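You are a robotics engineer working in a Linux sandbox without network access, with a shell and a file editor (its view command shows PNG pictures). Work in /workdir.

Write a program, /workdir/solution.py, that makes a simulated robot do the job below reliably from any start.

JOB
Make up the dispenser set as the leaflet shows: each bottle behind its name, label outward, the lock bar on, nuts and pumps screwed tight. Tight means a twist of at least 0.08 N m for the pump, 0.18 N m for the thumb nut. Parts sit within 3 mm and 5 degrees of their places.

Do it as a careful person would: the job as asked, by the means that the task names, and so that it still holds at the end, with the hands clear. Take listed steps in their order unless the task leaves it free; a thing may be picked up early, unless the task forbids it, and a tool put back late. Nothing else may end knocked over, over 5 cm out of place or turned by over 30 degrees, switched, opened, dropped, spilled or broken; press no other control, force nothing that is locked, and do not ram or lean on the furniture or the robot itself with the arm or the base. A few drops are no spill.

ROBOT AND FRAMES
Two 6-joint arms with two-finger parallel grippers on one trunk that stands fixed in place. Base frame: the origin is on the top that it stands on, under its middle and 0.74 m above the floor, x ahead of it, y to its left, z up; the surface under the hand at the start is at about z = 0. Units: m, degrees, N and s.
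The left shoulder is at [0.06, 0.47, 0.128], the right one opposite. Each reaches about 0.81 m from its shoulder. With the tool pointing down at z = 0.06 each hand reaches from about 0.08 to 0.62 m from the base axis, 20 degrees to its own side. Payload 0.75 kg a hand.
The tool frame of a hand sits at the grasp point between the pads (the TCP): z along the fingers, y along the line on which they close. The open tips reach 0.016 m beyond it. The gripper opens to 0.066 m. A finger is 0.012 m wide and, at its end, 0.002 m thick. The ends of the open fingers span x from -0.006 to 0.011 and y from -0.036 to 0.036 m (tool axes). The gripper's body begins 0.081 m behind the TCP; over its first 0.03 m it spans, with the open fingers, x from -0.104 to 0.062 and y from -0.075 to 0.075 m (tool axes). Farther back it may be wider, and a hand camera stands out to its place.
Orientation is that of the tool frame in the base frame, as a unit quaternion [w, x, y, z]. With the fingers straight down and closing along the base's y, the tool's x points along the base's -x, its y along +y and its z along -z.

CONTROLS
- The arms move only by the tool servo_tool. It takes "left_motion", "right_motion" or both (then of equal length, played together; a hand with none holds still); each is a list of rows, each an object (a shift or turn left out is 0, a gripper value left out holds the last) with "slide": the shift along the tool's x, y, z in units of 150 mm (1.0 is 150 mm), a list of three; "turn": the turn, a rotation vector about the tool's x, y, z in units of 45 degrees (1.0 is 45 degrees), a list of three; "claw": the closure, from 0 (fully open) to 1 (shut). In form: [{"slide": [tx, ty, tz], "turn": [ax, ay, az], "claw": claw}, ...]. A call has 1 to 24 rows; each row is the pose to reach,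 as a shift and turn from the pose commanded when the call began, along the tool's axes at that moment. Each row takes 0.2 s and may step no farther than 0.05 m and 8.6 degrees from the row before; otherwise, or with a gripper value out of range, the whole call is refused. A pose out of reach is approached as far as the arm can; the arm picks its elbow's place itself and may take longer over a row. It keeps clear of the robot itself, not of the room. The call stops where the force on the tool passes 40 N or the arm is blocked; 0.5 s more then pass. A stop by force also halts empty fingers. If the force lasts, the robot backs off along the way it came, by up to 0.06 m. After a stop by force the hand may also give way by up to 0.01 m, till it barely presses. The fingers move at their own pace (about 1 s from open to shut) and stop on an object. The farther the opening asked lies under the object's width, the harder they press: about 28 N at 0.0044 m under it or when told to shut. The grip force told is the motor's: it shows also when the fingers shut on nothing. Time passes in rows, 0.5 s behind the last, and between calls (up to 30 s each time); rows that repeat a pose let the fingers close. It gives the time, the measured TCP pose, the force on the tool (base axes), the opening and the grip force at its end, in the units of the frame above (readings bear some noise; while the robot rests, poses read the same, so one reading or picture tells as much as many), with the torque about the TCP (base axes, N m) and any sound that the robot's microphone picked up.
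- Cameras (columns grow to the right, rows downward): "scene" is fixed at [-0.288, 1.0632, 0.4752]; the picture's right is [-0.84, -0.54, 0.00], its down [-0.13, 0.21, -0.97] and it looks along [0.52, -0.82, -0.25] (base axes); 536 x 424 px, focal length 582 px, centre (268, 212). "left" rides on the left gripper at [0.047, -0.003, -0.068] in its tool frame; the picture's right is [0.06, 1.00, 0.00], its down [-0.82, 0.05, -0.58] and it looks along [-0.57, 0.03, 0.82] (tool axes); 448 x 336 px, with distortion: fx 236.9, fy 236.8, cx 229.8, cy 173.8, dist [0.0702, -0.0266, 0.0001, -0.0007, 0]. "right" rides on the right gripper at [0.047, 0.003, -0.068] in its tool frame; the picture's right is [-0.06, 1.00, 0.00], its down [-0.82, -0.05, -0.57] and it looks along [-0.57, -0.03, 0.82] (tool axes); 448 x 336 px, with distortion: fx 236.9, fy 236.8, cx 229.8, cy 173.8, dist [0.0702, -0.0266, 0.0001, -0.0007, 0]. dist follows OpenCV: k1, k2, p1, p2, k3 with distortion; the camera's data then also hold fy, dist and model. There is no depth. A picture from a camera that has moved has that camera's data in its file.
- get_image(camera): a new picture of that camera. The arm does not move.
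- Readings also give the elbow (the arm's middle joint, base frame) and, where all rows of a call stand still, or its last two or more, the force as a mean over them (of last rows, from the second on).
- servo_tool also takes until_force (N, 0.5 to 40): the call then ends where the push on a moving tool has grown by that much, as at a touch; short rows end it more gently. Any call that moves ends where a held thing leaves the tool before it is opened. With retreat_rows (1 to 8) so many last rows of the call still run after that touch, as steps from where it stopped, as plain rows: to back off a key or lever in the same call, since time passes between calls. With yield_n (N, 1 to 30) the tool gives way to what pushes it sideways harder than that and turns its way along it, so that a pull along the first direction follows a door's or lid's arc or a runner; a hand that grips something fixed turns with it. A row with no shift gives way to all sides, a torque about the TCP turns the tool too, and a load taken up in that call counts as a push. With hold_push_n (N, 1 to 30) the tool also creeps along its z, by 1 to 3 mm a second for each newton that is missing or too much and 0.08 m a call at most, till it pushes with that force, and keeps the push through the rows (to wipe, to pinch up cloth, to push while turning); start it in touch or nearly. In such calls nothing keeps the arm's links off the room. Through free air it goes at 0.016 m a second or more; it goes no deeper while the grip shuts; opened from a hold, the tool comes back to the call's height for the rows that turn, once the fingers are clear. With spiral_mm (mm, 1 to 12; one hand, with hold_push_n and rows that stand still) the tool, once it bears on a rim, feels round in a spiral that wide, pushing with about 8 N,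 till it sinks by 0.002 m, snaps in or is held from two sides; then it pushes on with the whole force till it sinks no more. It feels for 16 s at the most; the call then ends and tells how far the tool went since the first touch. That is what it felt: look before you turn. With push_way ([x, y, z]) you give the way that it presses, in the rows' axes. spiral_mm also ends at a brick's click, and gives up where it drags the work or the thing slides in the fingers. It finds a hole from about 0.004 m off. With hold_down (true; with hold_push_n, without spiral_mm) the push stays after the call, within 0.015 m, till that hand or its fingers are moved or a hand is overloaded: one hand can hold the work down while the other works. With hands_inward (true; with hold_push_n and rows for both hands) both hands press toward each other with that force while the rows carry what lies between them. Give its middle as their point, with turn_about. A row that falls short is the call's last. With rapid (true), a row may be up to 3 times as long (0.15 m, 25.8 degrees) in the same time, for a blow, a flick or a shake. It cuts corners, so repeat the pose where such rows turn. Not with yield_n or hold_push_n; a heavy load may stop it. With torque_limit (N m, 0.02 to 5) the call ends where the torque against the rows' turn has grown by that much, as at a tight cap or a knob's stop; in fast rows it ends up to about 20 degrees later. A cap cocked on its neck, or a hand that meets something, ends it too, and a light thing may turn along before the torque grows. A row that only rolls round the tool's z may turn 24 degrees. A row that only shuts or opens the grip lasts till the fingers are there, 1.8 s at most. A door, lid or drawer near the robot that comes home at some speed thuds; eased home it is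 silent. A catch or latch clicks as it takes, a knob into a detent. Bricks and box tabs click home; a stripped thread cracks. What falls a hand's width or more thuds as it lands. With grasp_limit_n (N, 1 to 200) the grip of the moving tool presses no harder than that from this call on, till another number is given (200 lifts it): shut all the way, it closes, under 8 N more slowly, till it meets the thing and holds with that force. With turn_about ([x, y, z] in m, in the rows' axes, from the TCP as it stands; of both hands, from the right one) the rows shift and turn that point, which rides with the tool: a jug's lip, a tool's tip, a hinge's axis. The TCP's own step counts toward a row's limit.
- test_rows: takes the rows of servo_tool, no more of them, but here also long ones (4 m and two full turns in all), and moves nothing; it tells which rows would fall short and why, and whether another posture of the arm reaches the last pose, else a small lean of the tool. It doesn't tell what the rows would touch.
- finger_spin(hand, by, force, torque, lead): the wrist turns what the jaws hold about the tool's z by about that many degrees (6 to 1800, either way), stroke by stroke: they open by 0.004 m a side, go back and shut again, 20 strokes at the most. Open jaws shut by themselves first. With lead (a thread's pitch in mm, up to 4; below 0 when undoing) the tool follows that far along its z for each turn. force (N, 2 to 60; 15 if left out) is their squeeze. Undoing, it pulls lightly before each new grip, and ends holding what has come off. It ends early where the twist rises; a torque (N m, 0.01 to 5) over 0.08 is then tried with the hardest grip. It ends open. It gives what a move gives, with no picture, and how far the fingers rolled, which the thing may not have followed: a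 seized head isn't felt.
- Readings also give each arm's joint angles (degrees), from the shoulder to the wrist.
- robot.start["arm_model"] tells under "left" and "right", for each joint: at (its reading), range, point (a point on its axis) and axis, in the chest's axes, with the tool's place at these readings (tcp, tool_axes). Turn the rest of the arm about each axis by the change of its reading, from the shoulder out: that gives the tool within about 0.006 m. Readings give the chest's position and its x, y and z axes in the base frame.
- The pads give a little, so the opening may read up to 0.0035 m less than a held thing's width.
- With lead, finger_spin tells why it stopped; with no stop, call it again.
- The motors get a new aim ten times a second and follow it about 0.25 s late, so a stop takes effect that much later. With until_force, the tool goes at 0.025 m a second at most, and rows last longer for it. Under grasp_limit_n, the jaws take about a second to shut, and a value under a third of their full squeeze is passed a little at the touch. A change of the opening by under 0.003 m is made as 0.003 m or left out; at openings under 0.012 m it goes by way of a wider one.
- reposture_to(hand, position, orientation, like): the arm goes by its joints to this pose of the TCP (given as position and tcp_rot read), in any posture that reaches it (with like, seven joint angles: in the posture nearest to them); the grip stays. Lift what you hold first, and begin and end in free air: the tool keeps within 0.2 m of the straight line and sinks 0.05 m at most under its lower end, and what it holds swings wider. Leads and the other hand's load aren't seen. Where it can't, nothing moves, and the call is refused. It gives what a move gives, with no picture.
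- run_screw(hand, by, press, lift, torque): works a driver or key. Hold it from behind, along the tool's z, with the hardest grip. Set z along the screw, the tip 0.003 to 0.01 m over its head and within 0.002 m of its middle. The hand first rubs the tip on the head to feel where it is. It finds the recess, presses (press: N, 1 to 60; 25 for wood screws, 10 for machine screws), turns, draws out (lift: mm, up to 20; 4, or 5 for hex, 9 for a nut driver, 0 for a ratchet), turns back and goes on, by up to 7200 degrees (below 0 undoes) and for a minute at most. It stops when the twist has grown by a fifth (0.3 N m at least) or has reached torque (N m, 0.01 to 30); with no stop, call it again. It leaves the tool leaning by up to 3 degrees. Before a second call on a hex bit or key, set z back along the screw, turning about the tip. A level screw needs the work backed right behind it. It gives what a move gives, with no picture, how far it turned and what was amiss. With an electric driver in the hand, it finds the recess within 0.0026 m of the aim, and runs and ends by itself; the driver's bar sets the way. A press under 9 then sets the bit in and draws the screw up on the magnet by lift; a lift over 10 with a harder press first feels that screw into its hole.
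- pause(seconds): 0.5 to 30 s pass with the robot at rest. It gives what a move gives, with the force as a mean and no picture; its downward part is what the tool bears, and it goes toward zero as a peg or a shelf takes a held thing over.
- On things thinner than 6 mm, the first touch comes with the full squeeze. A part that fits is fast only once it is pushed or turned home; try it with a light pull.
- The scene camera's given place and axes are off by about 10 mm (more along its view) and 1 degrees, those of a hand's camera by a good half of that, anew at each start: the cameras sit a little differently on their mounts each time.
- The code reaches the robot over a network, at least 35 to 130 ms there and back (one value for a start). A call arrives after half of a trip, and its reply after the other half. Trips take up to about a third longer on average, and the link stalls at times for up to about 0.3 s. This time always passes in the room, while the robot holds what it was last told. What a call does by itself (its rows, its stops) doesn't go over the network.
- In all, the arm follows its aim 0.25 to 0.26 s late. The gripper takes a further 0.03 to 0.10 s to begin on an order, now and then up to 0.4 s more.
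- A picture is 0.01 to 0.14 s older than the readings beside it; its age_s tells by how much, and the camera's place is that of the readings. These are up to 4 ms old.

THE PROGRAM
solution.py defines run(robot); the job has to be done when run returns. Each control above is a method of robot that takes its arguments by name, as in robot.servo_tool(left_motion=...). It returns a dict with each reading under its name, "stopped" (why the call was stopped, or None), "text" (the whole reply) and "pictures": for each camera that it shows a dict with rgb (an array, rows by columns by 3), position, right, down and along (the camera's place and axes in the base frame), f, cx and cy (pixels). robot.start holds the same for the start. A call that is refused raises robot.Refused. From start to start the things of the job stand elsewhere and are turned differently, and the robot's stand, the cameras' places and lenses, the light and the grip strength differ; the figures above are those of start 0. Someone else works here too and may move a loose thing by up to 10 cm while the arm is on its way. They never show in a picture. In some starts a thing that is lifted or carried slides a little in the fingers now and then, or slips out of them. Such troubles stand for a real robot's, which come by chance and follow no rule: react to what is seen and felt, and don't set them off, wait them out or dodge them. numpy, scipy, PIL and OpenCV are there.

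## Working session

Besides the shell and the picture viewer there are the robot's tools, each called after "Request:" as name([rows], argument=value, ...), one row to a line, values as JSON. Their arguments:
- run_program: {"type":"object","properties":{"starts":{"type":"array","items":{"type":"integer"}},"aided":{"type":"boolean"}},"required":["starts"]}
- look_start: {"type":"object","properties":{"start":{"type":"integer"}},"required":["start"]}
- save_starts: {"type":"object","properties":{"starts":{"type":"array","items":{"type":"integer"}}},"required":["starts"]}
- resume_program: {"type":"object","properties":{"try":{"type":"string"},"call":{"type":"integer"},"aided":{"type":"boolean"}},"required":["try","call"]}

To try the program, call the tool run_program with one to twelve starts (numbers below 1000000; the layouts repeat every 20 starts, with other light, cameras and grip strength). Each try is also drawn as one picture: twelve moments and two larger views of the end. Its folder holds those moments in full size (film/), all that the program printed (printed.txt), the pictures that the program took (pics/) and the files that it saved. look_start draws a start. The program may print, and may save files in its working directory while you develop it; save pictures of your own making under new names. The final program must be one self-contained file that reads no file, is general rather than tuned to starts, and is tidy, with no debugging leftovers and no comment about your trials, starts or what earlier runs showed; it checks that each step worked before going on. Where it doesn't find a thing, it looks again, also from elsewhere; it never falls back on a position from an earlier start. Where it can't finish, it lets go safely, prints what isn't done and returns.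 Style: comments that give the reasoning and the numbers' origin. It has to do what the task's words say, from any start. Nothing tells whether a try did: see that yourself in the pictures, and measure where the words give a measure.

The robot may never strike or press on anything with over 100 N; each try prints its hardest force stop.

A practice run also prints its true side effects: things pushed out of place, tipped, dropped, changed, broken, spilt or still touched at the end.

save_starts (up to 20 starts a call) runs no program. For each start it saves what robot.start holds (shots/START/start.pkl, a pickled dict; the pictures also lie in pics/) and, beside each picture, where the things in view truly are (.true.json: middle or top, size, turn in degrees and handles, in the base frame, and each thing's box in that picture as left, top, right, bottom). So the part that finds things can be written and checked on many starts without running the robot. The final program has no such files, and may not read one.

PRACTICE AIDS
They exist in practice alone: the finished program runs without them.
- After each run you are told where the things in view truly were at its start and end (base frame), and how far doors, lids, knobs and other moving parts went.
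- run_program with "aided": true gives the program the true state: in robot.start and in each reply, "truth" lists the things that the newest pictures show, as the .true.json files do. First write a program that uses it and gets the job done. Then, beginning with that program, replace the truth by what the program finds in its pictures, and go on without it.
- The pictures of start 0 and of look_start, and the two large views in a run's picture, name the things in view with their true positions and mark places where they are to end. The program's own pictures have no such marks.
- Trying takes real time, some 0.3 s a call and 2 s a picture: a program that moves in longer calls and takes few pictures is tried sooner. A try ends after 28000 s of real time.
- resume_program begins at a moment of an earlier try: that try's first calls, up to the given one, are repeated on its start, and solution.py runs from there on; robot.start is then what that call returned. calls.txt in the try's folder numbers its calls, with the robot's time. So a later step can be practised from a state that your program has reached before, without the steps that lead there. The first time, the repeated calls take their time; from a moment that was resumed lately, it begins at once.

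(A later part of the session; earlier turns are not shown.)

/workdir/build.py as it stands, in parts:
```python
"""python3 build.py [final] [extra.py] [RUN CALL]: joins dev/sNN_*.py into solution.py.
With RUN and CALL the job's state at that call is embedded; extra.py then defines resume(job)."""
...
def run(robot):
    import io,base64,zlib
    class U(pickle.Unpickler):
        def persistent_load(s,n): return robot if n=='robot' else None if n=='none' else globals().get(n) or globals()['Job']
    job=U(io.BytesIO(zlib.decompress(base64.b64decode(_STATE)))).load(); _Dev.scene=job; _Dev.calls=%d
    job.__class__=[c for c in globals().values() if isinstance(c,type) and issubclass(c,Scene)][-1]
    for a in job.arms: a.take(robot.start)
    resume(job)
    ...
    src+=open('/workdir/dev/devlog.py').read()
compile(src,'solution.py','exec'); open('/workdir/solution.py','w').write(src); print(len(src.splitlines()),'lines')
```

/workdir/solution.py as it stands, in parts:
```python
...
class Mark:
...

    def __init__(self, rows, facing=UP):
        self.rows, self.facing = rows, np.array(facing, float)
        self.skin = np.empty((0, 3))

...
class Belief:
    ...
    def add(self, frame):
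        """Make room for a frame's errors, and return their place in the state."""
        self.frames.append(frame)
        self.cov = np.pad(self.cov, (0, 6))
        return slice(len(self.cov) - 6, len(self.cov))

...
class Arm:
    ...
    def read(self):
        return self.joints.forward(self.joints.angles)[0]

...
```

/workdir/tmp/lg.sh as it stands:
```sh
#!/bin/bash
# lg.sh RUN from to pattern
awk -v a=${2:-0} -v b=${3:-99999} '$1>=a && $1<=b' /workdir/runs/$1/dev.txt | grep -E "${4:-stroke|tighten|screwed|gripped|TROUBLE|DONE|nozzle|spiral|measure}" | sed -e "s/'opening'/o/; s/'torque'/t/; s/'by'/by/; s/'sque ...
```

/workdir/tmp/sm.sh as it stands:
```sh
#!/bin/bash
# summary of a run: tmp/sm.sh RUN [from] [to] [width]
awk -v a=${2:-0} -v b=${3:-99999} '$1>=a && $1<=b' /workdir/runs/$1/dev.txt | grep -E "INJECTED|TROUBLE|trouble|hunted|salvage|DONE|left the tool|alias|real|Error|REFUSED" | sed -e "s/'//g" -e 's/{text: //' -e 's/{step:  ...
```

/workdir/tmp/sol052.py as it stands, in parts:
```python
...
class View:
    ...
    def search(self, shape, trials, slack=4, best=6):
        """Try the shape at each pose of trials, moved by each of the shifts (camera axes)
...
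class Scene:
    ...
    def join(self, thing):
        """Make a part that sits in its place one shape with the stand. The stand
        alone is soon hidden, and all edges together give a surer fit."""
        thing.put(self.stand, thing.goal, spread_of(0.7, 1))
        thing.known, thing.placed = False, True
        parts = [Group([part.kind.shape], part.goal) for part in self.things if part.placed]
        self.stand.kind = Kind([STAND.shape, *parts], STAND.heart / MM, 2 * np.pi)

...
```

Request:
run_program(starts=[227,228,229,230,231,232,233,234,235,236,237,239])

```text
start 227: the program ran to its end; ended at 1427 s after 842 calls; force stops 0; side effects: none; picture: runs/057_start227/film.png
truly, at the start (base frame, m): dispenser stand middle [0.379, -0.006, 0.064], turned 142.0 degrees; shampoo bottle middle [0.355, 0.347, 0.068], turned -86.0 degrees; conditioner bottle middle [0.455, 0.354, 0.068], turned -86.0 degrees; body wash bottle middle [0.255, 0.339, 0.068], turned -86.0 degrees; lock bar middle [0.382, -0.245, 0.024], turned -6.0 degrees; pump middle [0.281, -0.325, 0.074], turned -96.0 degrees; pump middle [0.366, -0.334, 0.074], turned -96.0 degrees; pump middle [0.45, -0.343, 0.074], turned -96.0 degrees; thumb nut middle [0.311, 0.258, 0.016], turned 4.0 degrees; thumb nut middle [0.411, 0.265, 0.016], turned 4.0 degrees; blue bottle tray middle [0.358, 0.312, 0.007], turned -86.0 degrees; blue pump tray middle [0.377, -0.29, 0.047], turned -96.0 degrees; dispenser leaflet middle [0.679, 0.115, 0.133], turned -92.0 degrees
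truly, at the end (base frame, m): dispenser stand middle [0.212, 0.008, 0.064], turned -169.0 degrees; shampoo bottle middle [0.277, 0.021, 0.074], turned -171.0 degrees; body wash bottle middle [0.148, -0.004, 0.074], turned -171.0 degrees; lock bar middle [0.213, 0.008, 0.112], turned 11.0 degrees; pump middle [0.213, 0.015, 0.1], turned 172.0 degrees; pump middle [0.146, 0.002, 0.1], turned -163.0 degrees; pump middle [0.277, 0.027, 0.1], turned -175.0 degrees; thumb nut middle [0.093, -0.015, 0.125], turned -70.0 degrees; blue pump tray middle [0.377, -0.29, 0.047], turned -96.0 degrees; blue bottle tray middle [0.358, 0.312, 0.007], turned -86.0 degrees; dispenser leaflet middle [0.679, 0.115, 0.133], turned -92.0 degrees
The dispenser set is made up.

start 228: the program ran to its end; ended at 1281 s after 741 calls; force stops 0; side effects: none; picture: runs/057_start228/film.png
truly, at the start (base frame, m): dispenser stand middle [0.373, 0.028, 0.064], turned -148.0 degrees; shampoo bottle middle [0.364, 0.379, 0.068], turned -99.0 degrees; conditioner bottle middle [0.463, 0.364, 0.068], turned -99.0 degrees; body wash bottle middle [0.265, 0.394, 0.068], turned -99.0 degrees; lock bar middle [0.338, -0.231, 0.024], turned 18.0 degrees; pump middle [0.277, -0.344, 0.074], turned -72.0 degrees; pump middle [0.354, -0.336, 0.074], turned 162.0 degrees; pump middle [0.44, -0.293, 0.074], turned -72.0 degrees; thumb nut middle [0.302, 0.303, 0.016], turned -9.0 degrees; thumb nut middle [0.401, 0.288, 0.016], turned -9.0 degrees; blue pump tray middle [0.351, -0.274, 0.047], turned -72.0 degrees; blue bottle tray middle [0.359, 0.345, 0.007], turned -99.0 degrees; dispenser leaflet middle [0.651, -0.053, 0.133], turned -91.0 degrees
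truly, at the end (base frame, m): dispenser stand middle [0.218, 0.008, 0.064], turned -169.0 degrees; shampoo bottle middle [0.283, 0.021, 0.074], turned -170.0 degrees; conditioner bottle middle [0.218, 0.008, 0.074], turned -170.0 degrees; body wash bottle middle [0.154, -0.005, 0.074], turned -170.0 degrees; lock bar middle [0.218, 0.007, 0.112], turned 11.0 degrees; pump middle [0.286, 0.027, 0.1], turned 155.0 degrees; pump middle [0.153, 0.001, 0.1], turned -176.0 degrees; pump middle [0.219, 0.014, 0.1], turned 174.0 degrees; thumb nut middle [0.099, -0.016, 0.125], turned -91.0 degrees; thumb nut middle [0.338, 0.032, 0.125], turned -83.0 degrees; blue pump tray middle [0.351, -0.274, 0.047], turned -72.0 degrees; blue bottle tray middle [0.359, 0.345, 0.007], turned -99.0 degrees; dispenser leaflet middle [0.651, -0.053, 0.133], turned -91.0 degrees
The dispenser set is made up.

start 229: the program ran to its end; ended at 1359 s after 792 calls; force stops 0; side effects: none; picture: runs/057_start229/film.png
truly, at the start (base frame, m): dispenser stand middle [0.37, 0.033, 0.064], turned -177.0 degrees; shampoo bottle middle [0.343, 0.361, 0.068], turned -100.0 degrees; conditioner bottle middle [0.441, 0.343, 0.068], turned -100.0 degrees; body wash bottle middle [0.244, 0.379, 0.068], turned -100.0 degrees; lock bar middle [0.375, -0.118, 0.024], turned -6.0 degrees; pump middle [0.275, -0.198, 0.074], turned -96.0 degrees; pump middle [0.347, -0.188, 0.074], turned -63.0 degrees; pump middle [0.444, -0.215, 0.074], turned -96.0 degrees; thumb nut middle [0.377, 0.268, 0.016], turned -10.0 degrees; blue pump tray middle [0.371, -0.162, 0.047], turned -96.0 degrees; blue bottle tray middle [0.337, 0.326, 0.007], turned -100.0 degrees; dispenser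 leaflet middle [0.689, -0.02, 0.133], turned -88.0 degrees; spindle middle [0.295, 0.64, 0.056], turned 0.0 degrees
truly, at the end (base frame, m): dispenser stand middle [0.213, 0.011, 0.064], turned -165.0 degrees; shampoo bottle middle [0.277, 0.028, 0.074], turned -167.0 degrees; conditioner bottle middle [0.213, 0.011, 0.074], turned -167.0 degrees; body wash bottle middle [0.149, -0.005, 0.074], turned -167.0 degrees; lock bar middle [0.213, 0.011, 0.112], turned 15.0 degrees; pump middle [0.151, 0.001, 0.1], turned 167.0 degrees; pump middle [0.213, 0.018, 0.1], turned 178.0 degrees; pump middle [0.277, 0.035, 0.1], turned -179.0 degrees; thumb nut middle [0.331, 0.042, 0.125], turned -81.0 degrees; thumb nut middle [0.095, -0.019, 0.125], turned -73.0 degrees; blue bottle tray middle [0.337, 0.326, 0.007], turned -100.0 degrees; blue pump tray middle [0.371, -0.162, 0.047], turned -96.0 degrees; spindle middle [0.295, 0.64, 0.056], turned 0.0 degrees; divider middle [0.185, 0.643, 0.044], turned -90.0 degrees; spindle middle [0.295, 0.69, 0.056], turned 0.0 degrees
The dispenser set is made up.

start 230: the program ran to its end; ended at 1408 s after 846 calls; force stops 0; side effects: none; picture: runs/057_start230/film.png
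truly, at the start (base frame, m): dispenser stand middle [0.338, -0.039, 0.064], turned -170.0 degrees; shampoo bottle middle [0.362, 0.378, 0.068], turned -90.0 degrees; conditioner bottle middle [0.462, 0.378, 0.068], turned -90.0 degrees; body wash bottle middle [0.262, 0.377, 0.068], turned -90.0 degrees; lock bar middle [0.358, -0.202, 0.024], turned 3.0 degrees; pump middle [0.271, -0.296, 0.074], turned -87.0 degrees; pump middle [0.356, -0.292, 0.074], turned -87.0 degrees; thumb nut middle [0.312, 0.292, 0.016], turned 0.0 degrees; thumb nut middle [0.412, 0.293, 0.016], turned 0.0 degrees; blue pump tray middle [0.36, -0.247, 0.047], turned -87.0 degrees; blue bottle tray middle [0.362, 0.343, 0.007], turned -90.0 degrees; dispenser leaflet middle [0.632, 0.118, 0.133], turned -90.0 degrees
truly, at the end (base frame, m): dispenser stand middle [0.219, 0.001, 0.064], turned -170.0 degrees; shampoo bottle middle [0.284, 0.013, 0.074], turned -172.0 degrees; conditioner bottle middle [0.219, 0.001, 0.074], turned -172.0 degrees; body wash bottle middle [0.154, -0.01, 0.074], turned -171.0 degrees; lock bar middle [0.219, 0.002, 0.112], turned 10.0 degrees; pump middle [0.155, -0.004, 0.1], turned 173.0 degrees; pump middle [0.22, 0.008, 0.1], turned 173.0 degrees; pump middle [0.284, 0.02, 0.1], turned -177.0 degrees; thumb nut middle [0.339, 0.023, 0.125], turned -74.0 degrees; thumb nut middle [0.099, -0.02, 0.125], turned -85.0 degrees; blue pump tray middle [0.36, -0.247, 0.047], turned -87.0 degrees; blue bottle tray middle [0.362, 0.343, 0.007], turned -90.0 degrees; dispenser leaflet middle [0.632, 0.118, 0.133], turned -90.0 degrees
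The dispenser set is made up.

start 231: the program ran to its end; ended at 1300 s after 793 calls; force stops 0; side effects: none; picture: runs/057_start231/film.png
truly, at the start (base frame, m): dispenser stand middle [0.333, 0.039, 0.064], turned 179.0 degrees; shampoo bottle middle [0.34, 0.354, 0.068], turned -90.0 degrees; conditioner bottle middle [0.44, 0.355, 0.068], turned -90.0 degrees; body wash bottle middle [0.24, 0.354, 0.068], turned -90.0 degrees; lock bar middle [0.353, -0.176, 0.024], turned 15.0 degrees; pump middle [0.289, -0.287, 0.074], turned -75.0 degrees; pump middle [0.371, -0.264, 0.074], turned -75.0 degrees; pump middle [0.453, -0.242, 0.074], turned -75.0 degrees; thumb nut middle [0.29, 0.269, 0.016], turned 0.0 degrees; thumb nut middle [0.39, 0.269, 0.016], turned 0.0 degrees; blue bottle tray middle [0.34, 0.319, 0.007], turned -90.0 degrees; blue pump tray middle [0.365, -0.219, 0.047], turned -75.0 degrees; dispenser leaflet middle [0.7, 0.0, 0.133], turned -94.0 degrees; spindle middle [0.295, 0.64, 0.056], turned 0.0 degrees
truly, at the end (base frame, m): dispenser stand middle [0.213, 0.005, 0.064], turned -167.0 degrees; shampoo bottle middle [0.277, 0.02, 0.074], turned -168.0 degrees; conditioner bottle middle [0.213, 0.005, 0.074], turned -168.0 degrees; body wash bottle middle [0.148, -0.01, 0.074], turned -169.0 degrees; lock bar middle [0.212, 0.004, 0.112], turned 13.0 degrees; pump middle [0.147, -0.004, 0.1], turned -168.0 degrees; pump middle [0.211, 0.011, 0.1], turned -168.0 degrees; pump middle [0.277, 0.027, 0.1], turned 179.0 degrees; thumb nut middle [0.331, 0.033, 0.125], turned -110.0 degrees; thumb nut middle [0.094, -0.023, 0.125], turned -79.0 degrees; blue pump tray middle [0.365, -0.219, 0.047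], turned -75.0 degrees; blue bottle tray middle [0.34, 0.319, 0.007], turned -90.0 degrees; spindle middle [0.295, 0.64, 0.056], turned 0.0 degrees; divider middle [0.185, 0.643, 0.044], turned -90.0 degrees; spindle middle [0.295, 0.69, 0.056], turned 0.0 degrees; divider middle [0.185, 0.691, 0.044], turned -90.0 degrees
The dispenser set is made up.

start 232: the program ran to its end; ended at 1209 s after 746 calls; force stops 0; side effects: none; picture: runs/057_start232/film.png
truly, at the start (base frame, m): dispenser stand middle [0.32, 0.081, 0.064], turned 144.0 degrees; shampoo bottle middle [0.371, 0.352, 0.068], turned -89.0 degrees; conditioner bottle middle [0.471, 0.355, 0.068], turned -89.0 degrees; body wash bottle middle [0.271, 0.35, 0.068], turned -89.0 degrees; lock bar middle [0.346, -0.211, 0.024], turned 10.0 degrees; pump middle [0.356, -0.301, 0.074], turned -80.0 degrees; pump middle [0.44, -0.286, 0.074], turned -80.0 degrees; thumb nut middle [0.323, 0.266, 0.016], turned 1.0 degrees; thumb nut middle [0.423, 0.269, 0.016], turned 1.0 degrees; blue pump tray middle [0.354, -0.255, 0.047], turned -80.0 degrees; blue bottle tray middle [0.372, 0.317, 0.007], turned -89.0 degrees; dispenser leaflet middle [0.667, -0.104, 0.133], turned -97.0 degrees
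truly, at the end (base frame, m): dispenser stand middle [0.235, 0.0, 0.064], turned -169.0 degrees; shampoo bottle middle [0.299, 0.013, 0.074], turned -170.0 degrees; conditioner bottle middle [0.235, 0.0, 0.074], turned -171.0 degrees; body wash bottle middle [0.17, -0.013, 0.074], turned -171.0 degrees; lock bar middle [0.236, 0.0, 0.112], turned 11.0 degrees; pump middle [0.298, 0.019, 0.1], turned -166.0 degrees; pump middle [0.169, -0.006, 0.1], turned -171.0 degrees; pump middle [0.234, 0.006, 0.1], turned -169.0 degrees; thumb nut middle [0.355, 0.024, 0.125], turned -74.0 degrees; thumb nut middle [0.115, -0.024, 0.125], turned -67.0 degrees; blue pump tray middle [0.354, -0.256, 0.047], turned -80.0 degrees; blue bottle tray middle [0.372, 0.317, 0.007], turned -89.0 degrees; spindle middle [0.295, 0.64, 0.056], turned 0.0 degrees; divider middle [0.185, 0.643, 0.044], turned -90.0 degrees; spindle middle [0.295, 0.69, 0.056], turned 0.0 degrees; dispenser leaflet middle [0.667, -0.104, 0.133], turned -97.0 degrees
The dispenser set is made up.

start 233: the program ran to its end; ended at 1261 s after 787 calls; force stops 0; side effects: none; picture: runs/057_start233/film.png
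truly, at the start (base frame, m): dispenser stand middle [0.312, 0.069, 0.064], turned 39.0 degrees; shampoo bottle middle [0.367, 0.349, 0.068], turned -93.0 degrees; conditioner bottle middle [0.467, 0.344, 0.068], turned -93.0 degrees; body wash bottle middle [0.267, 0.353, 0.068], turned -93.0 degrees; lock bar middle [0.346, -0.184, 0.024], turned 8.0 degrees; pump middle [0.268, -0.286, 0.074], turned -82.0 degrees; pump middle [0.352, -0.274, 0.074], turned -82.0 degrees; pump middle [0.436, -0.263, 0.074], turned -82.0 degrees; thumb nut middle [0.313, 0.266, 0.016], turned -3.0 degrees; thumb nut middle [0.413, 0.262, 0.016], turned -3.0 degrees; blue pump tray middle [0.352, -0.229, 0.047], turned -82.0 degrees; blue bottle tray middle [0.365, 0.314, 0.007], turned -93.0 degrees
truly, at the end (base frame, m): dispenser stand middle [0.216, 0.015, 0.064], turned 10.0 degrees; shampoo bottle middle [0.151, 0.003, 0.074], turned 9.0 degrees; conditioner bottle middle [0.216, 0.015, 0.074], turned 9.0 degrees; body wash bottle middle [0.281, 0.027, 0.074], turned 8.0 degrees; lock bar middle [0.215, 0.016, 0.112], turned 10.0 degrees; pump middle [0.279, 0.021, 0.1], turned -13.0 degrees; pump middle [0.215, 0.009, 0.1], turned -7.0 degrees; pump middle [0.15, -0.003, 0.1], turned -4.0 degrees; thumb nut middle [0.096, -0.006, 0.125], turned -78.0 degrees; thumb nut middle [0.336, 0.037, 0.125], turned -78.0 degrees; blue pump tray middle [0.352, -0.229, 0.047], turned -82.0 degrees; blue bottle tray middle [0.365, 0.314, 0.007], turned -93.0 degrees; spindle middle [0.295, 0.64, 0.056], turned 0.0 degrees; divider middle [0.185, 0.643, 0.044], turned -90.0 degrees; spindle middle [0.295, 0.69, 0.056], turned 0.0 degrees; divider middle [0.185, 0.691, 0.044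], turned -90.0 degrees
The dispenser set is made up.

start 234: the program ran to its end; ended at 1336 s after 808 calls; force stops 0; side effects: none; picture: runs/057_start234/film.png
truly, at the start (base frame, m): dispenser stand middle [0.323, -0.001, 0.064], turned -33.0 degrees; shampoo bottle middle [0.341, 0.388, 0.068], turned -89.0 degrees; conditioner bottle middle [0.441, 0.39, 0.068], turned -89.0 degrees; body wash bottle middle [0.241, 0.387, 0.068], turned -89.0 degrees; lock bar middle [0.372, -0.184, 0.024], turned 0.0 degrees; pump middle [0.28, -0.274, 0.074], turned -90.0 degrees; pump middle [0.365, -0.274, 0.074], turned -90.0 degrees; pump middle [0.453, -0.293, 0.074], turned -114.0 degrees; thumb nut middle [0.292, 0.303, 0.016], turned 1.0 degrees; thumb nut middle [0.392, 0.304, 0.016], turned 1.0 degrees; blue bottle tray middle [0.341, 0.354, 0.007], turned -89.0 degrees; blue pump tray middle [0.372, -0.229, 0.047], turned -90.0 degrees; dispenser leaflet middle [0.69, 0.081, 0.133], turned -83.0 degrees
truly, at the end (base frame, m): dispenser stand middle [0.222, 0.013, 0.064], turned 13.0 degrees; shampoo bottle middle [0.158, -0.002, 0.074], turned 11.0 degrees; conditioner bottle middle [0.222, 0.013, 0.074], turned 11.0 degrees; body wash bottle middle [0.287, 0.028, 0.074], turned 11.0 degrees; lock bar middle [0.222, 0.013, 0.112], turned 13.0 degrees; pump middle [0.287, 0.021, 0.1], turned 0.0 degrees; pump middle [0.222, 0.006, 0.1], turned -2.0 degrees; pump middle [0.157, -0.008, 0.1], turned -9.0 degrees; thumb nut middle [0.103, -0.014, 0.125], turned -96.0 degrees; thumb nut middle [0.341, 0.04, 0.125], turned -68.0 degrees; blue pump tray middle [0.372, -0.229, 0.047], turned -90.0 degrees; blue bottle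 tray middle [0.341, 0.354, 0.007], turned -89.0 degrees; spindle middle [0.295, 0.64, 0.056], turned 0.0 degrees; divider middle [0.185, 0.643, 0.044], turned -90.0 degrees; spindle middle [0.295, 0.69, 0.056], turned 0.0 degrees; divider middle [0.185, 0.691, 0.044], turned -90.0 degrees
The dispenser set is made up.

start 235: the program ran to its end; ended at 1256 s after 733 calls; force stops 0; side effects: none; picture: runs/057_start235/film.png
truly, at the start (base frame, m): dispenser stand middle [0.349, 0.014, 0.064], turned -178.0 degrees; shampoo bottle middle [0.377, 0.351, 0.068], turned -97.0 degrees; conditioner bottle middle [0.476, 0.338, 0.068], turned -97.0 degrees; body wash bottle middle [0.278, 0.364, 0.068], turned -97.0 degrees; lock bar middle [0.359, -0.166, 0.024], turned -2.0 degrees; pump middle [0.264, -0.252, 0.074], turned -92.0 degrees; pump middle [0.349, -0.255, 0.074], turned -92.0 degrees; thumb nut middle [0.316, 0.273, 0.016], turned -7.0 degrees; thumb nut middle [0.415, 0.26, 0.016], turned -7.0 degrees; blue pump tray middle [0.357, -0.211, 0.047], turned -92.0 degrees; blue bottle tray middle [0.372, 0.317, 0.007], turned -97.0 degrees; dispenser leaflet middle [0.685, 0.061, 0.133], turned -86.0 degrees
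truly, at the end (base frame, m): dispenser stand middle [0.213, -0.005, 0.064], turned -173.0 degrees; shampoo bottle middle [0.278, 0.003, 0.074], turned -175.0 degrees; conditioner bottle middle [0.213, -0.006, 0.074], turned -173.0 degrees; body wash bottle middle [0.147, -0.014, 0.074], turned -175.0 degrees; lock bar middle [0.213, -0.005, 0.112], turned 7.0 degrees; pump middle [0.218, -0.002, 0.1], turned 130.0 degrees; pump middle [0.148, -0.007, 0.1], turned 174.0 degrees; pump middle [0.277, 0.01, 0.1], turned -174.0 degrees; thumb nut middle [0.334, 0.01, 0.125], turned -85.0 degrees; thumb nut middle [0.092, -0.021, 0.125], turned -99.0 degrees; blue pump tray middle [0.356, -0.212, 0.047], turned -92.0 degrees; blue bottle tray middle [0.372, 0.317, 0.007], turned -97.0 degrees; spindle middle [0.295, 0.64, 0.056], turned 0.0 degrees; divider middle [0.185, 0.643, 0.044], turned -90.0 degrees; spindle middle [0.295, 0.69, 0.056], turned 0.0 degrees
The dispenser set is made up.

start 236: the program ran to its end; ended at 1305 s after 766 calls; force stops 0; side effects: none; picture: runs/057_start236/film.png
truly, at the start (base frame, m): dispenser stand middle [0.326, 0.08, 0.064], turned 7.0 degrees; shampoo bottle middle [0.347, 0.359, 0.068], turned -70.0 degrees; conditioner bottle middle [0.441, 0.393, 0.068], turned -70.0 degrees; body wash bottle middle [0.253, 0.324, 0.068], turned -70.0 degrees; lock bar middle [0.341, -0.143, 0.024], turned 12.0 degrees; pump middle [0.354, -0.232, 0.074], turned -78.0 degrees; pump middle [0.437, -0.214, 0.074], turned -78.0 degrees; thumb nut middle [0.33, 0.261, 0.016], turned 20.0 degrees; thumb nut middle [0.423, 0.296, 0.016], turned 20.0 degrees; blue pump tray middle [0.351, -0.187, 0.047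], turned -78.0 degrees; blue bottle tray middle [0.359, 0.326, 0.007], turned -70.0 degrees; dispenser leaflet middle [0.689, 0.027, 0.133], turned -94.0 degrees; spindle middle [0.295, 0.64, 0.056], turned 0.0 degrees
truly, at the end (base frame, m): dispenser stand middle [0.212, 0.007, 0.064], turned 9.0 degrees; shampoo bottle middle [0.146, -0.003, 0.074], turned 7.0 degrees; conditioner bottle middle [0.211, 0.008, 0.074], turned 9.0 degrees; body wash bottle middle [0.277, 0.017, 0.074], turned 7.0 degrees; lock bar middle [0.211, 0.007, 0.112], turned 9.0 degrees; pump middle [0.212, 0.001, 0.1], turned 9.0 degrees; pump middle [0.276, 0.011, 0.1], turned -8.0 degrees; pump middle [0.147, -0.01, 0.1], turned 7.0 degrees; thumb nut middle [0.091, -0.012, 0.125], turned -43.0 degrees; thumb nut middle [0.332, 0.026, 0.125], turned -72.0 degrees; blue pump tray middle [0.351, -0.187, 0.047], turned -78.0 degrees; blue bottle tray middle [0.359, 0.326, 0.007], turned -70.0 degrees; spindle middle [0.295, 0.64, 0.056], turned 0.0 degrees; divider middle [0.185, 0.643, 0.044], turned -90.0 degrees; spindle middle [0.295, 0.69, 0.056], turned 0.0 degrees; divider middle [0.185, 0.691, 0.044], turned -90.0 degrees
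The dispenser set is made up.

start 237: the program ran to its end; ended at 1320 s after 838 calls; force stops 0; side effects: none; picture: runs/057_start237/film.png
truly, at the start (base frame, m): dispenser stand middle [0.315, 0.015, 0.064], turned 75.0 degrees; shampoo bottle middle [0.38, 0.346, 0.068], turned -94.0 degrees; conditioner bottle middle [0.48, 0.34, 0.068], turned -94.0 degrees; body wash bottle middle [0.28, 0.352, 0.068], turned -94.0 degrees; lock bar middle [0.388, -0.198, 0.024], turned 0.0 degrees; pump middle [0.296, -0.288, 0.074], turned -90.0 degrees; pump middle [0.381, -0.288, 0.074], turned -90.0 degrees; thumb nut middle [0.325, 0.264, 0.016], turned -4.0 degrees; thumb nut middle [0.424, 0.258, 0.016], turned -4.0 degrees; blue pump tray middle [0.388, -0.243, 0.047], turned -90.0 degrees; blue bottle tray middle [0.378, 0.311, 0.007], turned -94.0 degrees; dispenser leaflet middle [0.677, 0.099, 0.133], turned -89.0 degrees
truly, at the end (base frame, m): dispenser stand middle [0.232, 0.003, 0.064], turned 10.0 degrees; shampoo bottle middle [0.167, -0.008, 0.074], turned 9.0 degrees; conditioner bottle middle [0.232, 0.003, 0.074], turned 8.0 degrees; body wash bottle middle [0.297, 0.015, 0.074], turned 8.0 degrees; lock bar middle [0.231, 0.003, 0.112], turned 10.0 degrees; pump middle [0.296, 0.008, 0.1], turned -5.0 degrees; pump middle [0.164, -0.014, 0.1], turned -20.0 degrees; pump middle [0.233, -0.003, 0.1], turned 12.0 degrees; thumb nut middle [0.352, 0.025, 0.125], turned -60.0 degrees; thumb nut middle [0.111, -0.018, 0.125], turned -86.0 degrees; blue pump tray middle [0.388, -0.243, 0.047], turned -90.0 degrees; blue bottle tray middle [0.378, 0.311, 0.007], turned -94.0 degrees; dispenser leaflet middle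 [0.677, 0.099, 0.133], turned -89.0 degrees
The dispenser set is made up.

start 239: the program ran to its end; ended at 1332 s after 781 calls; force stops 0; side effects: none; picture: runs/057_start239/film.png
truly, at the start (base frame, m): dispenser stand middle [0.417, 0.026, 0.064], turned 96.0 degrees; shampoo bottle middle [0.352, 0.341, 0.068], turned -87.0 degrees; conditioner bottle middle [0.452, 0.346, 0.068], turned -87.0 degrees; body wash bottle middle [0.252, 0.337, 0.068], turned -87.0 degrees; lock bar middle [0.368, -0.25, 0.024], turned 6.0 degrees; pump middle [0.285, -0.348, 0.074], turned -84.0 degrees; pump middle [0.37, -0.34, 0.074], turned -84.0 degrees; pump middle [0.455, -0.332, 0.074], turned -84.0 degrees; thumb nut middle [0.306, 0.254, 0.016], turned 3.0 degrees; thumb nut middle [0.406, 0.259, 0.016], turned 3.0 degrees; blue pump tray middle [0.372, -0.294, 0.047], turned -84.0 degrees; blue bottle tray middle [0.354, 0.306, 0.007], turned -87.0 degrees; dispenser leaflet middle [0.691, -0.048, 0.133], turned -100.0 degrees
truly, at the end (base frame, m): dispenser stand middle [0.206, 0.004, 0.064], turned 17.0 degrees; shampoo bottle middle [0.143, -0.016, 0.074], turned 15.0 degrees; conditioner bottle middle [0.206, 0.004, 0.074], turned 15.0 degrees; body wash bottle middle [0.269, 0.023, 0.074], turned 15.0 degrees; lock bar middle [0.206, 0.003, 0.112], turned 17.0 degrees; pump middle [0.207, -0.003, 0.1], turned 1.0 degrees; pump middle [0.27, 0.016, 0.1], turned 7.0 degrees; pump middle [0.144, -0.022, 0.1], turned 3.0 degrees; thumb nut middle [0.09, -0.032, 0.125], turned -75.0 degrees; thumb nut middle [0.323, 0.039, 0.125], turned -72.0 degrees; blue pump tray middle [0.372, -0.295, 0.047], turned -84.0 degrees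; blue bottle tray middle [0.354, 0.306, 0.007], turned -87.0 degrees
The dispenser set is made up.
```

```bash
cd /workdir; cat > tmp/bs.sh <<'EOF'
#!/bin/bash
# bs.sh NNN : troubles, tightening and turns of a batch
for d in /workdir/runs/$1_*; do s=$(basename $d); echo "== $s $(grep -E " tighten | screwed " $d/dev.txt | sed -e "s/'//g" | python3 -c "
import sys,re
o=[]
for l in sys.stdin:
    if 'tighten' in l: o.append('%.2f'%max(eval(re.search(r'\[.*\]',l)[0])))
    else: o.append('T%s|'%re.search(r'total: (\d+)',l)[1])
print(' '.join(o))")"; bash /workdir/tmp/sm.sh $s 0 9999 ${2:-130} | grep -vE "DONE| real |out of reach, approached as far as the arm can}$| go \[|CALL servo"; grep TROUBLE $d/dev.txt | grep "out of reach" | cut -c1-120; done
EOF
bash tmp/bs.sh 057
```

```text
== 057_start227 0.33 T2205| 0.32 T2207| 0.37 T740| 0.49 T723| 0.34 T726|
142 TROUBLE the left arm was stopped: stopped in row 5 (left hand): the held thing left the tool; the commanded pose i}
153 hunted body wash bottle, at: [259.7 339.0 4.6] yaw 5.1 tilt 0.7}
== 057_start228 0.30 T2189| 0.30 T2200| 0.22 T772| 0.30 T739| 0.16 T730|
== 057_start229 0.25 T2199| 0.21 0.24 T2219| 0.29 T752| 0.20 T738| 0.37 T732|
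218 TROUBLE the left arm was stopped: stopped in row 8 (left hand): the held thing left the tool; the commanded pose i}
229 hunted thumb nut, at: [283.5 296.4 3.7] yaw 3.6 tilt 2.5}
== 057_start230 0.02 0.39 T2217| 0.32 T2195| 0.36 T729| 0.20 T738| 0.37 T734|
 59 TROUBLE the left arm was stopped: stopped in row 6 (left hand): the held thing left the tool; the commanded pose i}
 70 hunted shampoo bottle, at: [357.6 371.8 4.8] yaw 0.4 tilt 0.5}
== 057_start231 0.32 T2256| 0.26 T2220| 0.21 T750| 0.23 T727| 0.25 T724|
== 057_start232 0.35 T2211| 0.31 T2188| 0.18 T716| 0.19 T720| 0.37 T722|
== 057_start233 0.22 0.28 T2243| 0.26 T2190| 0.28 T740| 0.28 T736| 0.23 T743|
355 TROUBLE the thumb nut is no longer where it was seen}
== 057_start234 0.29 T2240| 0.03 0.26 T2174| 0.21 T744| 0.25 T740| 0.20 T740|
== 057_start235 0.31 T2220| 0.31 T2205| 0.40 T722| 0.38 T775| 0.39 T735|
212 TROUBLE the thumb nut is no longer where it was seen}
== 057_start236 0.36 T2214| 0.38 T2211| 0.32 T724| 0.37 T726| 0.28 T739|
== 057_start237 0.35 T2197| 0.32 T2199| 0.20 T736| 0.16 T718| 0.58 T720|
276 TROUBLE the thumb nut is no longer where it was seen}
== 057_start239 0.27 T2218| 0.34 T2209| 0.31 T736| 0.18 T727| 0.17 T728|
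234 TROUBLE the thumb nut is no longer where it was seen}
```

```bash
cd /workdir && bash tmp/lg.sh 057_start233 348 366 "OK|BAD|TROUBLE|NOT F" 150;echo; bash tmp/lg.sh 057_start235 205 222 "OK|BAD|TROUBLE|NOT F" 150; echo; bash tmp/lg.sh 057_start237 270 285 "OK|BAD|TROUBLE|NOT F" 150; echo; bash tmp/lg.sh 057_start239 228 243 "OK|BAD|TROUBLE|NOT F" 150
```

```text
351    l OK  thumb nut r0.63 m0.70 n38 c0.00 s0 [414.0 263.6 4.5] yaw -0.3 tilt 0.1
353    l OK  thumb nut r0.67 m0.72 n55 c0.00 s1 [414.3 262.4 1.3] yaw -0.1 tilt 0.1
355    l BAD thumb nut r0.17 m0.19 n92 c0.00 s10 [408.5 261.6 1.4] yaw -0.4 tilt 0.3
355 TROUBLE {text: the thumb nut is no longer where it was seen}
358    l OK  stand r0.70 m0.72 n578 c0.00 s7 [218.5 8.3 -0.4] yaw 7.3 tilt 0.4
360    l BAD thumb nut r0.26 m0.29 n39 c0.00 s2 [412.1 260.0 0.7] yaw -0.2 tilt 0.3
360    l OK  find thumb nut r0.60 m0.67 n33 c1.00 s0 [480.1 271.0 4.7] yaw -0.2 tilt 0.0
362    l OK  thumb nut r0.67 m0.72 n55 c0.00 s2 [480.3 269.2 1.8] yaw -0.2 tilt 0.2
364    l OK  thumb nut r0.69 m0.72 n94 c0.00 s1 [479.5 269.6 5.5] yaw -0.0 tilt 0.6

205    l OK  stand r0.65 m0.65 n560 c0.00 s1 [214.6 -8.7 0.9] yaw -174.0 tilt 0.2
205    l OK  lock bar r0.77 m0.78 n208 c0.00 s1 [215.4 -7.8 108.8] yaw -173.9 tilt 0.2
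205    r OK  stand r0.52 m0.52 n448 c0.00 s2 [214.9 -7.5 0.2] yaw -174.0 tilt 0.4
205    r OK  lock bar r0.65 m0.66 n252 c0.00 s1 [215.7 -6.4 108.6] yaw -174.1 tilt 0.3
208    l OK  find thumb nut r0.66 m0.72 n49 c0.83 s1 [321.9 272.3 2.7] yaw -0.0 tilt 0.1
208    l OK  find thumb nut r0.60 m0.66 n39 c1.00 s0 [420.2 258.3 3.6] yaw -0.5 tilt 0.0
210    l OK  thumb nut r0.66 m0.71 n61 c0.00 s1 [322.9 270.4 3.4] yaw -1.6 tilt 0.4
212    l BAD thumb nut r0.16 m0.17 n113 c0.00 s10 [325.4 272.7 9.0] yaw -1.8 tilt 0.5
212 TROUBLE {text: the thumb nut is no longer where it was seen}
215    l OK  stand r0.66 m0.67 n551 c0.00 s2 [214.4 -7.8 1.3] yaw -173.8 tilt 0.2
217    l BAD thumb nut r0.28 m0.32 n42 c0.00 s8 [319.4 264.0 1.5] yaw -1.4 tilt 0.8
217    l OK  find thumb nut r0.66 m0.72 n49 c0.83 s1 [259.0 266.7 2.2] yaw 2.7 tilt 0.2
217    l OK  thumb nut r0.59 m0.66 n34 c0.00 s0 [420.8 258.6 3.9] yaw -0.7 tilt 0.1
219    l OK  thumb nut r0.64 m0.68 n61 c0.00 s2 [259.1 264.1 5.0] yaw 2.6 tilt 0.9
221    l OK  thumb nut r0.61 m0.63 n109 c0.00 s1 [258.4 264.4 5.0] yaw 6.3 tilt 1.0

272    l OK  find thumb nut r0.66 m0.73 n37 c1.00 s0 [422.0 261.3 3.8] yaw -0.1 tilt 0.0
272    l OK  find thumb nut r0.62 m0.67 n46 c0.83 s1 [323.3 267.4 1.7] yaw -1.2 tilt 0.0
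274    l OK  thumb nut r0.67 m0.72 n57 c0.00 s2 [423.1 260.3 -0.2] yaw -0.7 tilt 0.3
276    l BAD thumb nut r0.24 m0.25 n100 c0.00 s1 [422.7 261.7 0.8] yaw 0.1 tilt 0.6
276 TROUBLE {text: the thumb nut is no longer where it was seen}
279    l OK  stand r0.74 m0.75 n485 c0.00 s1 [231.2 4.6 2.4] yaw 10.0 tilt 0.2
281    l BAD thumb nut r0.29 m0.32 n39 c0.00 s1 [424.6 258.9 2.3] yaw -0.5 tilt 0.5
281    find thumb nut NOT FOUND
281    l OK  thumb nut r0.69 m0.78 n31 c0.00 s0 [322.0 267.6 1.9] yaw 2.1 tilt 0.1
283    l BAD thumb nut r0.22 m0.24 n40 c0.00 s7 [434.4 253.7 1.9] yaw -0.8 tilt 0.1
283    l OK  find thumb nut r0.60 m0.67 n33 c1.00 s0 [451.5 351.2 4.3] yaw -0.0 tilt 0.0
285    l OK  thumb nut r0.68 m0.73 n57 c0.00 s2 [451.5 352.6 -0.4] yaw -0.9 tilt 0.2

230    l OK  find thumb nut r0.64 m0.70 n48 c0.92 s1 [313.5 250.7 1.7] yaw -0.4 tilt 0.1
230    l OK  find thumb nut r0.61 m0.67 n39 c1.00 s1 [413.5 254.2 2.9] yaw -1.0 tilt 0.1
232    l OK  thumb nut r0.66 m0.70 n57 c0.00 s0 [313.3 249.7 4.1] yaw -2.0 tilt 0.4
234    l BAD thumb nut r0.12 m0.12 n95 c0.00 s2 [315.4 250.1 4.2] yaw -1.9 tilt 0.5
234 TROUBLE {text: the thumb nut is no longer where it was seen}
237    l OK  stand r0.73 m0.74 n551 c0.00 s1 [210.4 -10.2 1.2] yaw 12.2 tilt 0.2
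239    l BAD thumb nut r0.08 m0.08 n40 c0.00 s0 [313.5 251.5 4.3] yaw -2.0 tilt 0.3
239    l OK  find thumb nut r0.61 m0.67 n39 c1.00 s0 [289.4 318.4 4.9] yaw 1.7 tilt 0.0
239    l OK  thumb nut r0.59 m0.67 n30 c0.00 s0 [412.6 254.1 3.7] yaw -1.1 tilt 0.1
241    l OK  thumb nut r0.68 m0.73 n57 c0.00 s0 [289.8 318.1 5.0] yaw 1.1 tilt 0.0
243    l OK  thumb nut r0.66 m0.69 n96 c0.00 s2 [289.9 318.1 5.2] yaw 0.8 tilt 2.1
```

View /workdir/runs/057_start227/film.png

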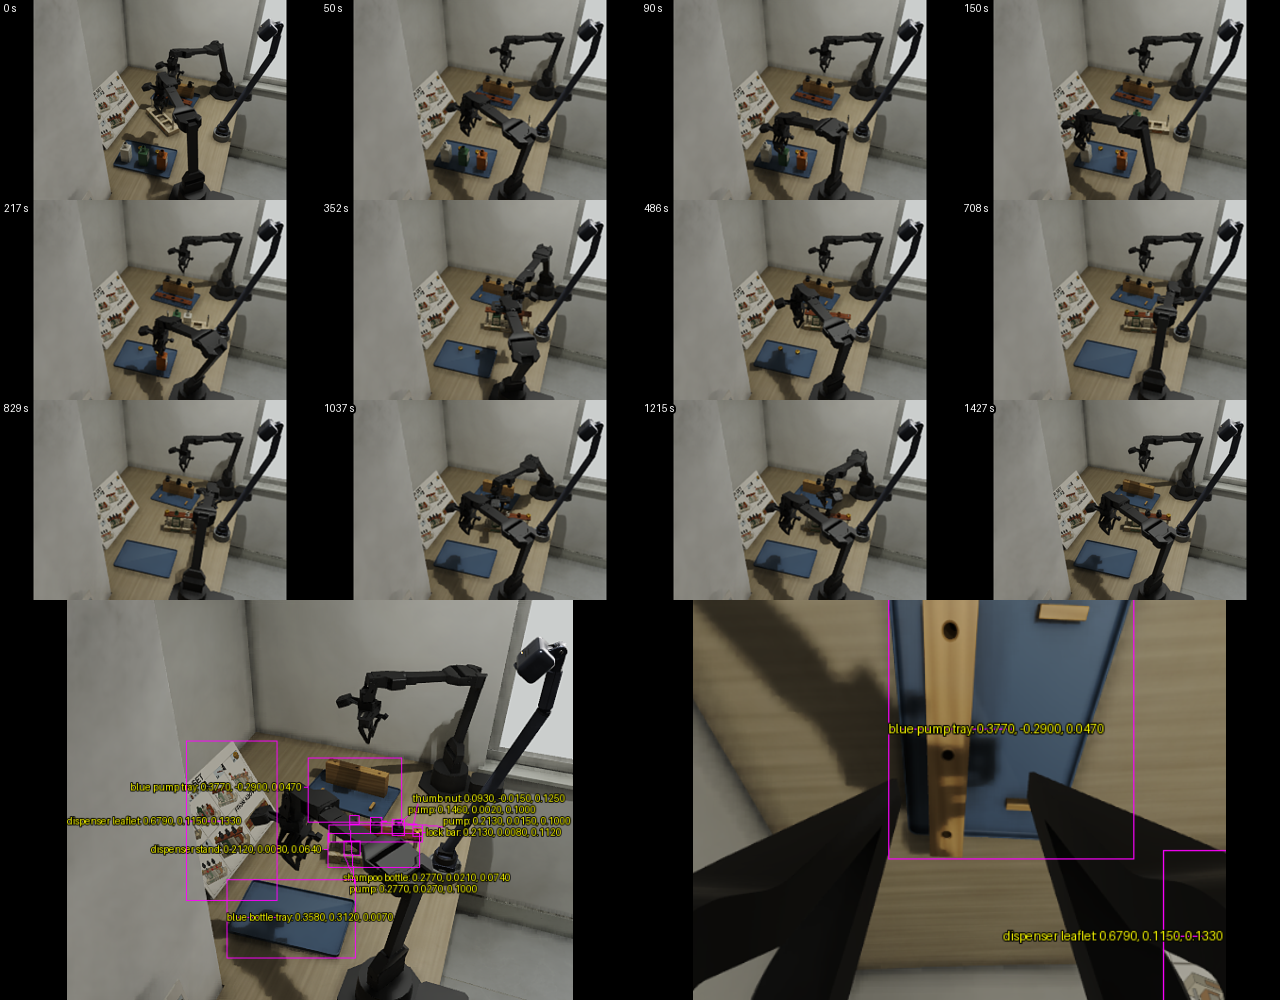

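```bash
cd /workdir && for f in dev/s*.py; do awk -v f=$(basename $f) 'length>108 && !/#DEV$/ {print f":"FNR": "$0}' $f; done; python3 - <<'EOF'
import ast,subprocess,re,collections
subprocess.run(['python3','build.py','final'])
src=open('/workdir/solution.py').read(); t=ast.parse(src)
words=collections.Counter(re.findall(r'[A-Za-z_]\w*',re.sub(r'(""".*?"""|#[^\n]*)','',src,flags=re.S)))
names=set()
for n in ast.walk(t):
    if isinstance(n,(ast.FunctionDef,ast.ClassDef)): names.add(n.name)
    if isinstance(n,ast.Name) and isinstance(n.ctx,ast.Store): names.add(n.id)
    if isinstance(n,ast.Attribute) and isinstance(n.ctx,ast.Store): names.add(n.attr)
    if isinstance(n,ast.arg): names.add(n.arg)
print('once:',[n for n in names if words[n]<2])
for f in ast.walk(t):
    if isinstance(f,ast.FunctionDef):
        st={n.id for n in ast.walk(f) if isinstance(n,ast.Name) and isinstance(n.ctx,ast.Store)}|{a.arg for a in f.args.args}
        ld={n.id for n in ast.walk(f) if isinstance(n,ast.Name) and isinstance(n.ctx,ast.Load)}
        if st-ld-{'_','self'}: print(f.name,st-ld-{'_','self'})
print('nodoc:',[n.name for n in ast.walk(t) if isinstance(n,(ast.FunctionDef,ast.ClassDef)) and not ast.get_docstring(n) and n.end_lineno-n.lineno>7 and n.name!='__init__'])
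EOF
```

```text
s20_view.py:217:             if all(length(d[:3]) > 0.008 * slack * length(at[:3, 3]) or length(d[3:]) > 12 * DEG for d in apart):
s30_parts.py:41:     def __init__(self, shapes, heart, period, hold=(0, 0, 0), weight=0.0, feet=((0, 0, 0),), tail=(), group=Group):
s30_parts.py:76:              Rod(0, 0, *mm(12.1, 28, 37.4), dark=1), Rod(0, 0, *mm(10.3, 37.4, 39.5), rims=("top",), dark=1),
s50_arm.py:12: CORNERS = mm(*itertools.product((-110, 35), (-28, 28), (-88,)), *itertools.product((-16, 16), (-77, 77), (-79,)),
s50_arm.py:269:             if not self.call("reposture_to", hand=self.side, position=T[:3, 3].tolist(), orientation=[w, x, y, z],
s50_arm.py:369:         poses = [shifted(start @ pose(turn=(0, 0, twist * np.sin(10 * np.pi * t))), way) for t, way in zip(s, ways)]
s50_arm.py:385:         rows = [{"slide": [0, 0, press / 0.15], "turn": [0, 0, float(angle * min(k / count, 1) / (45 * DEG))]}
s60_scene.py:29: USUAL = {BOTTLE: [Rest(BOTTLE, TRAY_FLOOR - 2 * MM)], BAR: [Rest(BAR, 20 * MM)], NUT: [Rest(NUT, TRAY_FLOOR - MM)],
s60_scene.py:99:                 if thing.kind is PUMP and thing.shape is PUMP.whole:    # a shadow is black too, but has no tube
s60_scene.py:100:                     share, count = view.share("white", carry(fit.at, TUBE_LINE[~screens.hides(eye, TUBE_LINE)]))
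s60_scene.py:116:             blur = np.array([view.project(carry(expected @ unsix(root @ d), skin)) for d in DRAWS[:20]]).std(0).max()
s60_scene.py:118:                 shifts = 1.4 * DRAWS[:int(min(25 * blur ** 2, 1500)), :3] @ (expected[:3, :3] @ root[:3, :3]).T
s60_scene.py:119:                 turned = [expected @ unsix(1.2 * root[:, 3:] @ d[3:]) for d in DRAWS[:3 if thing.kind is NUT else 16]]
s60_scene.py:126:             nearer = self.judge(view, thing, [shifted(fit.at, -s * length(fit.at[:3, 3]) * sight) for s in (0.03, 0.07)], 3)
s60_scene.py:167:                 at, shifts = back @ upright(*here.mean(0), yaw) @ rest.at, (here - here.mean(0)) @ back[:3, :3].T
s60_scene.py:171:         return [view.pose @ at for at in view.search(rest.shape, trials, best=14 if rest.level is not None else 6)]
s60_scene.py:211:         guesses = [(thing.pose, loose)] + ([] if thing.goal is None else [(self.stand.pose @ thing.goal, loose)])
s60_scene.py:216:         firsts = sorted((first for first in firsts if self.vacant(thing, first[2])), key=lambda first: -first[0])
s60_scene.py:217:         _, fits, at, spread = max((self.follow(thing, at, loose, views[::-1]) for _, _, at, _ in firsts[:12]),
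s60_scene.py:234:         return np.vstack([MAST.skin] + [carry(t.pose, t.kind.skin) for t in self.things if t.known and t is not but])
s70_moves.py:17:         tops = [carry(t.pose, t.kind.skin)[:, 2].max() for t in self.things if t.known and t is not arm.held]
s70_moves.py:19:         tops.append(0.175 if any(t.touched and not (t.known or t.placed) for t in self.things) else RACK_TOP + 0.04)
s80_stand.py:35:             matches = [view.fit(self.stand.shape, fit.at @ pose((x, 0, 0)), 25 * NUDGE + spread_of(1, 0.3)).match
s80_stand.py:108:             ends = sorted((-POST, POST), key=lambda x: length(carry(at, (x, 0, 0)) - carry(goal, (-POST, 0, 0))))
s80_stand.py:130:                     if all(arm.solve(grip(p, h + d * DEG)) is not None for p in (post, to) for d in (-15, 15))]
s82_search.py:36:         for arm in sorted(self.arms, key=lambda arm: arm.overreach(vantage(point, heading, distance, lean))):
s82_search.py:52:                 view = self.peer(place, self.outward(arm, place) + arm.sign * turn * DEG, distance, 12 * DEG)
s84_hands.py:31:         return all(arm.solve(P) is not None for P in (*rolled, arm.eased(way_in), arm.eased(raised(way_in, 0.24))))
s84_hands.py:77:             return arm.eased(shifted(at, height * UP) @ inverse(thing.at), carry(thing.at, thing.kind.middle))
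s85_salvage.py:13:         """The ways to take a part as it lies, the best first: arm, grip, and the grip's lean on the part."""
s85_salvage.py:16:         for x, side, lean in itertools.product(BAR_GRIPS if kind is BAR else [0], sides, range(-175, 180, 10)):
s85_salvage.py:36:         spots = [np.array([x, y, 0]) for x in np.arange(0.14, 0.47, 0.04) for y in np.arange(0.02, 0.19, 0.02)]
s85_salvage.py:47:             yield from (thing.home @ pose(turn=yaw * UP) for yaw in (0, np.pi) if standing and thing.home is not None)
s85_salvage.py:55:         leans = [lean - np.sign(lean) * short * DEG for short in ((0, 10, 20) if thing.kind is NUT else (0,))]
s86_bottles.py:23:             *plates, wood = [view.redness(carry(at, NAME_PLATE + (x, 0, 0))) for x in (-PITCH, 0, PITCH, 0.11)]
s90_nuts.py:43:                 if off[2] < (thread.start + thread.rim) / 2 and length(off[:2]) < 4.5 * MM and tilt_of(thing.pose) < 12 * DEG:
s90_nuts.py:58:         height = (self.stand.pose @ thing.goal)[2, 3] + thread.start * max(0, 1 - thing.turned / thread.turn)
s90_nuts.py:105:             twist, stopped = self.turn_on(arm, thing, min(angle, high - arm.rolled), pace, torque_limit=0.07)
s90_nuts.py:174:             self.take(nut, [arm], [hand_pose(CARRY_GRIP, outward + turn) for turn in sorted(wrap(HEADINGS), key=abs)])
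s90_nuts.py:190:             return np.prod([view.steps(*edge, 2)[1].max(1).mean() if len(edge[0]) > 2 else 0 for edge in edges])
s90_nuts.py:193:         scores = np.array([clearness(pump.seen_from(view.arm.camera) @ upright(0, 0, 0, turn)) for turn in turns])
s95_job.py:28:         if self.bottles[0].goal is not None and not self.bar.placed and self.spare_reach(self.stand.pose) < -0.01:
2407 lines
once: []
hides {'eye'}
enter {'attempt'}
nodoc: ['stand_kind', 'Belief', 'Thing', 'StandWork', 'Searching', 'Handling', 'Salvage', 'BottleWork', 'BarWork', 'ScrewWork', 'Job', 'run', 'edges', 'hides', 'edges', 'hides', 'learn', 'set_bottle', 'set_bar', 'set_nut', 'set_pump']
```

```bash
cd /workdir && python3 build.py && cat replay.py; cat tmp/sub.py; ls runs/057_start227 | grep -v '^v[0-9]' | head -20; du -sh runs; df -h . | tail -1
```

```text
2513 lines
"""python3 replay.py RUN_DIR : runs solution.py against the recorded replies (in tmp/replay)."""
import sys,os,io,pickle,glob,shutil,numpy as np,cv2
class Done(BaseException): pass
class Fake:
    class Refused(Exception): pass
    hook=None
    def __init__(s,d):
        s.d=d; s.R=pickle.load(open(d+'/log.pkl','rb'))['replies']; s.i=0
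        s.files=sorted((f for f in glob.glob(s.d+'/pics/*.png') if not os.path.basename(f).startswith('000_')),key=lambda f:int(os.path.basename(f).split('_')[0]))
        s.files=s.files[len(s.files)-sum(1 for x in s.R[1:] if not isinstance(x[2],str) and x[2]['pictures']):]
        s.start=s.load(0)
    def load(s,i):
        r=dict(s.R[i][2])
        k=sum(1 for x in s.R[1:i] if not isinstance(x[2],str) and x[2]['pictures'])
        def rd(f): im=cv2.imread(f); return None if im is None else im[:,:,::-1].copy()
        r['pictures']={c:dict(p,rgb=rd('%s/pics/000_%s.png'%(s.d,c) if i==0 else s.files[k])) for c,p in r['pictures'].items()}; return r
    def __getattr__(s,name):
        def call(**k):
            s.i+=1
            if s.hook: s.hook()
            if s.i>=len(s.R) or s.R[s.i][0]!=name: print('diverged at',s.i,name); raise Done()
            if isinstance(s.R[s.i][2],str): raise s.Refused(s.R[s.i][2])
            return s.load(s.i)
        return call
def play(d,src,out,hook=None):
    shutil.rmtree(out,ignore_errors=True); os.makedirs(out); here=os.getcwd(); os.chdir(out)
    g={'__name__':'sol'}; exec(compile(open(src).read(),src,'exec'),g); f=Fake(d)
    if hook: f.hook=lambda: hook(g)
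    try: g['run'](f)
    except Done: pass
    finally: os.chdir(here)
def state_at(d,n):
    buf=io.BytesIO()
    def hook(g):
        if g['_Dev'].calls<n: return
        names={id(v):k for k,v in g.items() if isinstance(v,g['Kind']) or isinstance(v,type) and v.__module__=='sol'}
        class P(pickle.Pickler):
            def persistent_id(s,o): return 'robot' if isinstance(o,g['_Recorder']) else 'none' if isinstance(o,g['View']) else names.get(id(o))
        P(buf).dump(g['_Dev'].scene); raise Done()
    play(d,d+'/solution.py','/workdir/tmp/replay_state',hook); assert buf.tell(); return buf.getvalue()
if __name__=='__main__':
    play(os.path.abspath(sys.argv[1]),'/workdir/solution.py','/workdir/tmp/replay'+(sys.argv[2] if len(sys.argv)>2 else ''))
def sub(p,*pairs):
    p='/workdir/dev/'+p; s=open(p).read()
    for a,b in zip(pairs[::2],pairs[1::2]):
        assert s.count(a)==1,(p,a,s.count(a))
        s=s.replace(a,b)
    open(p,'w').write(s)
calls.txt
dev.txt
film
film.png
log.pkl
pics
printed.txt
solution.py
4.1G	runs
/dev/vda        252G  6.0G   76G   8% /
```

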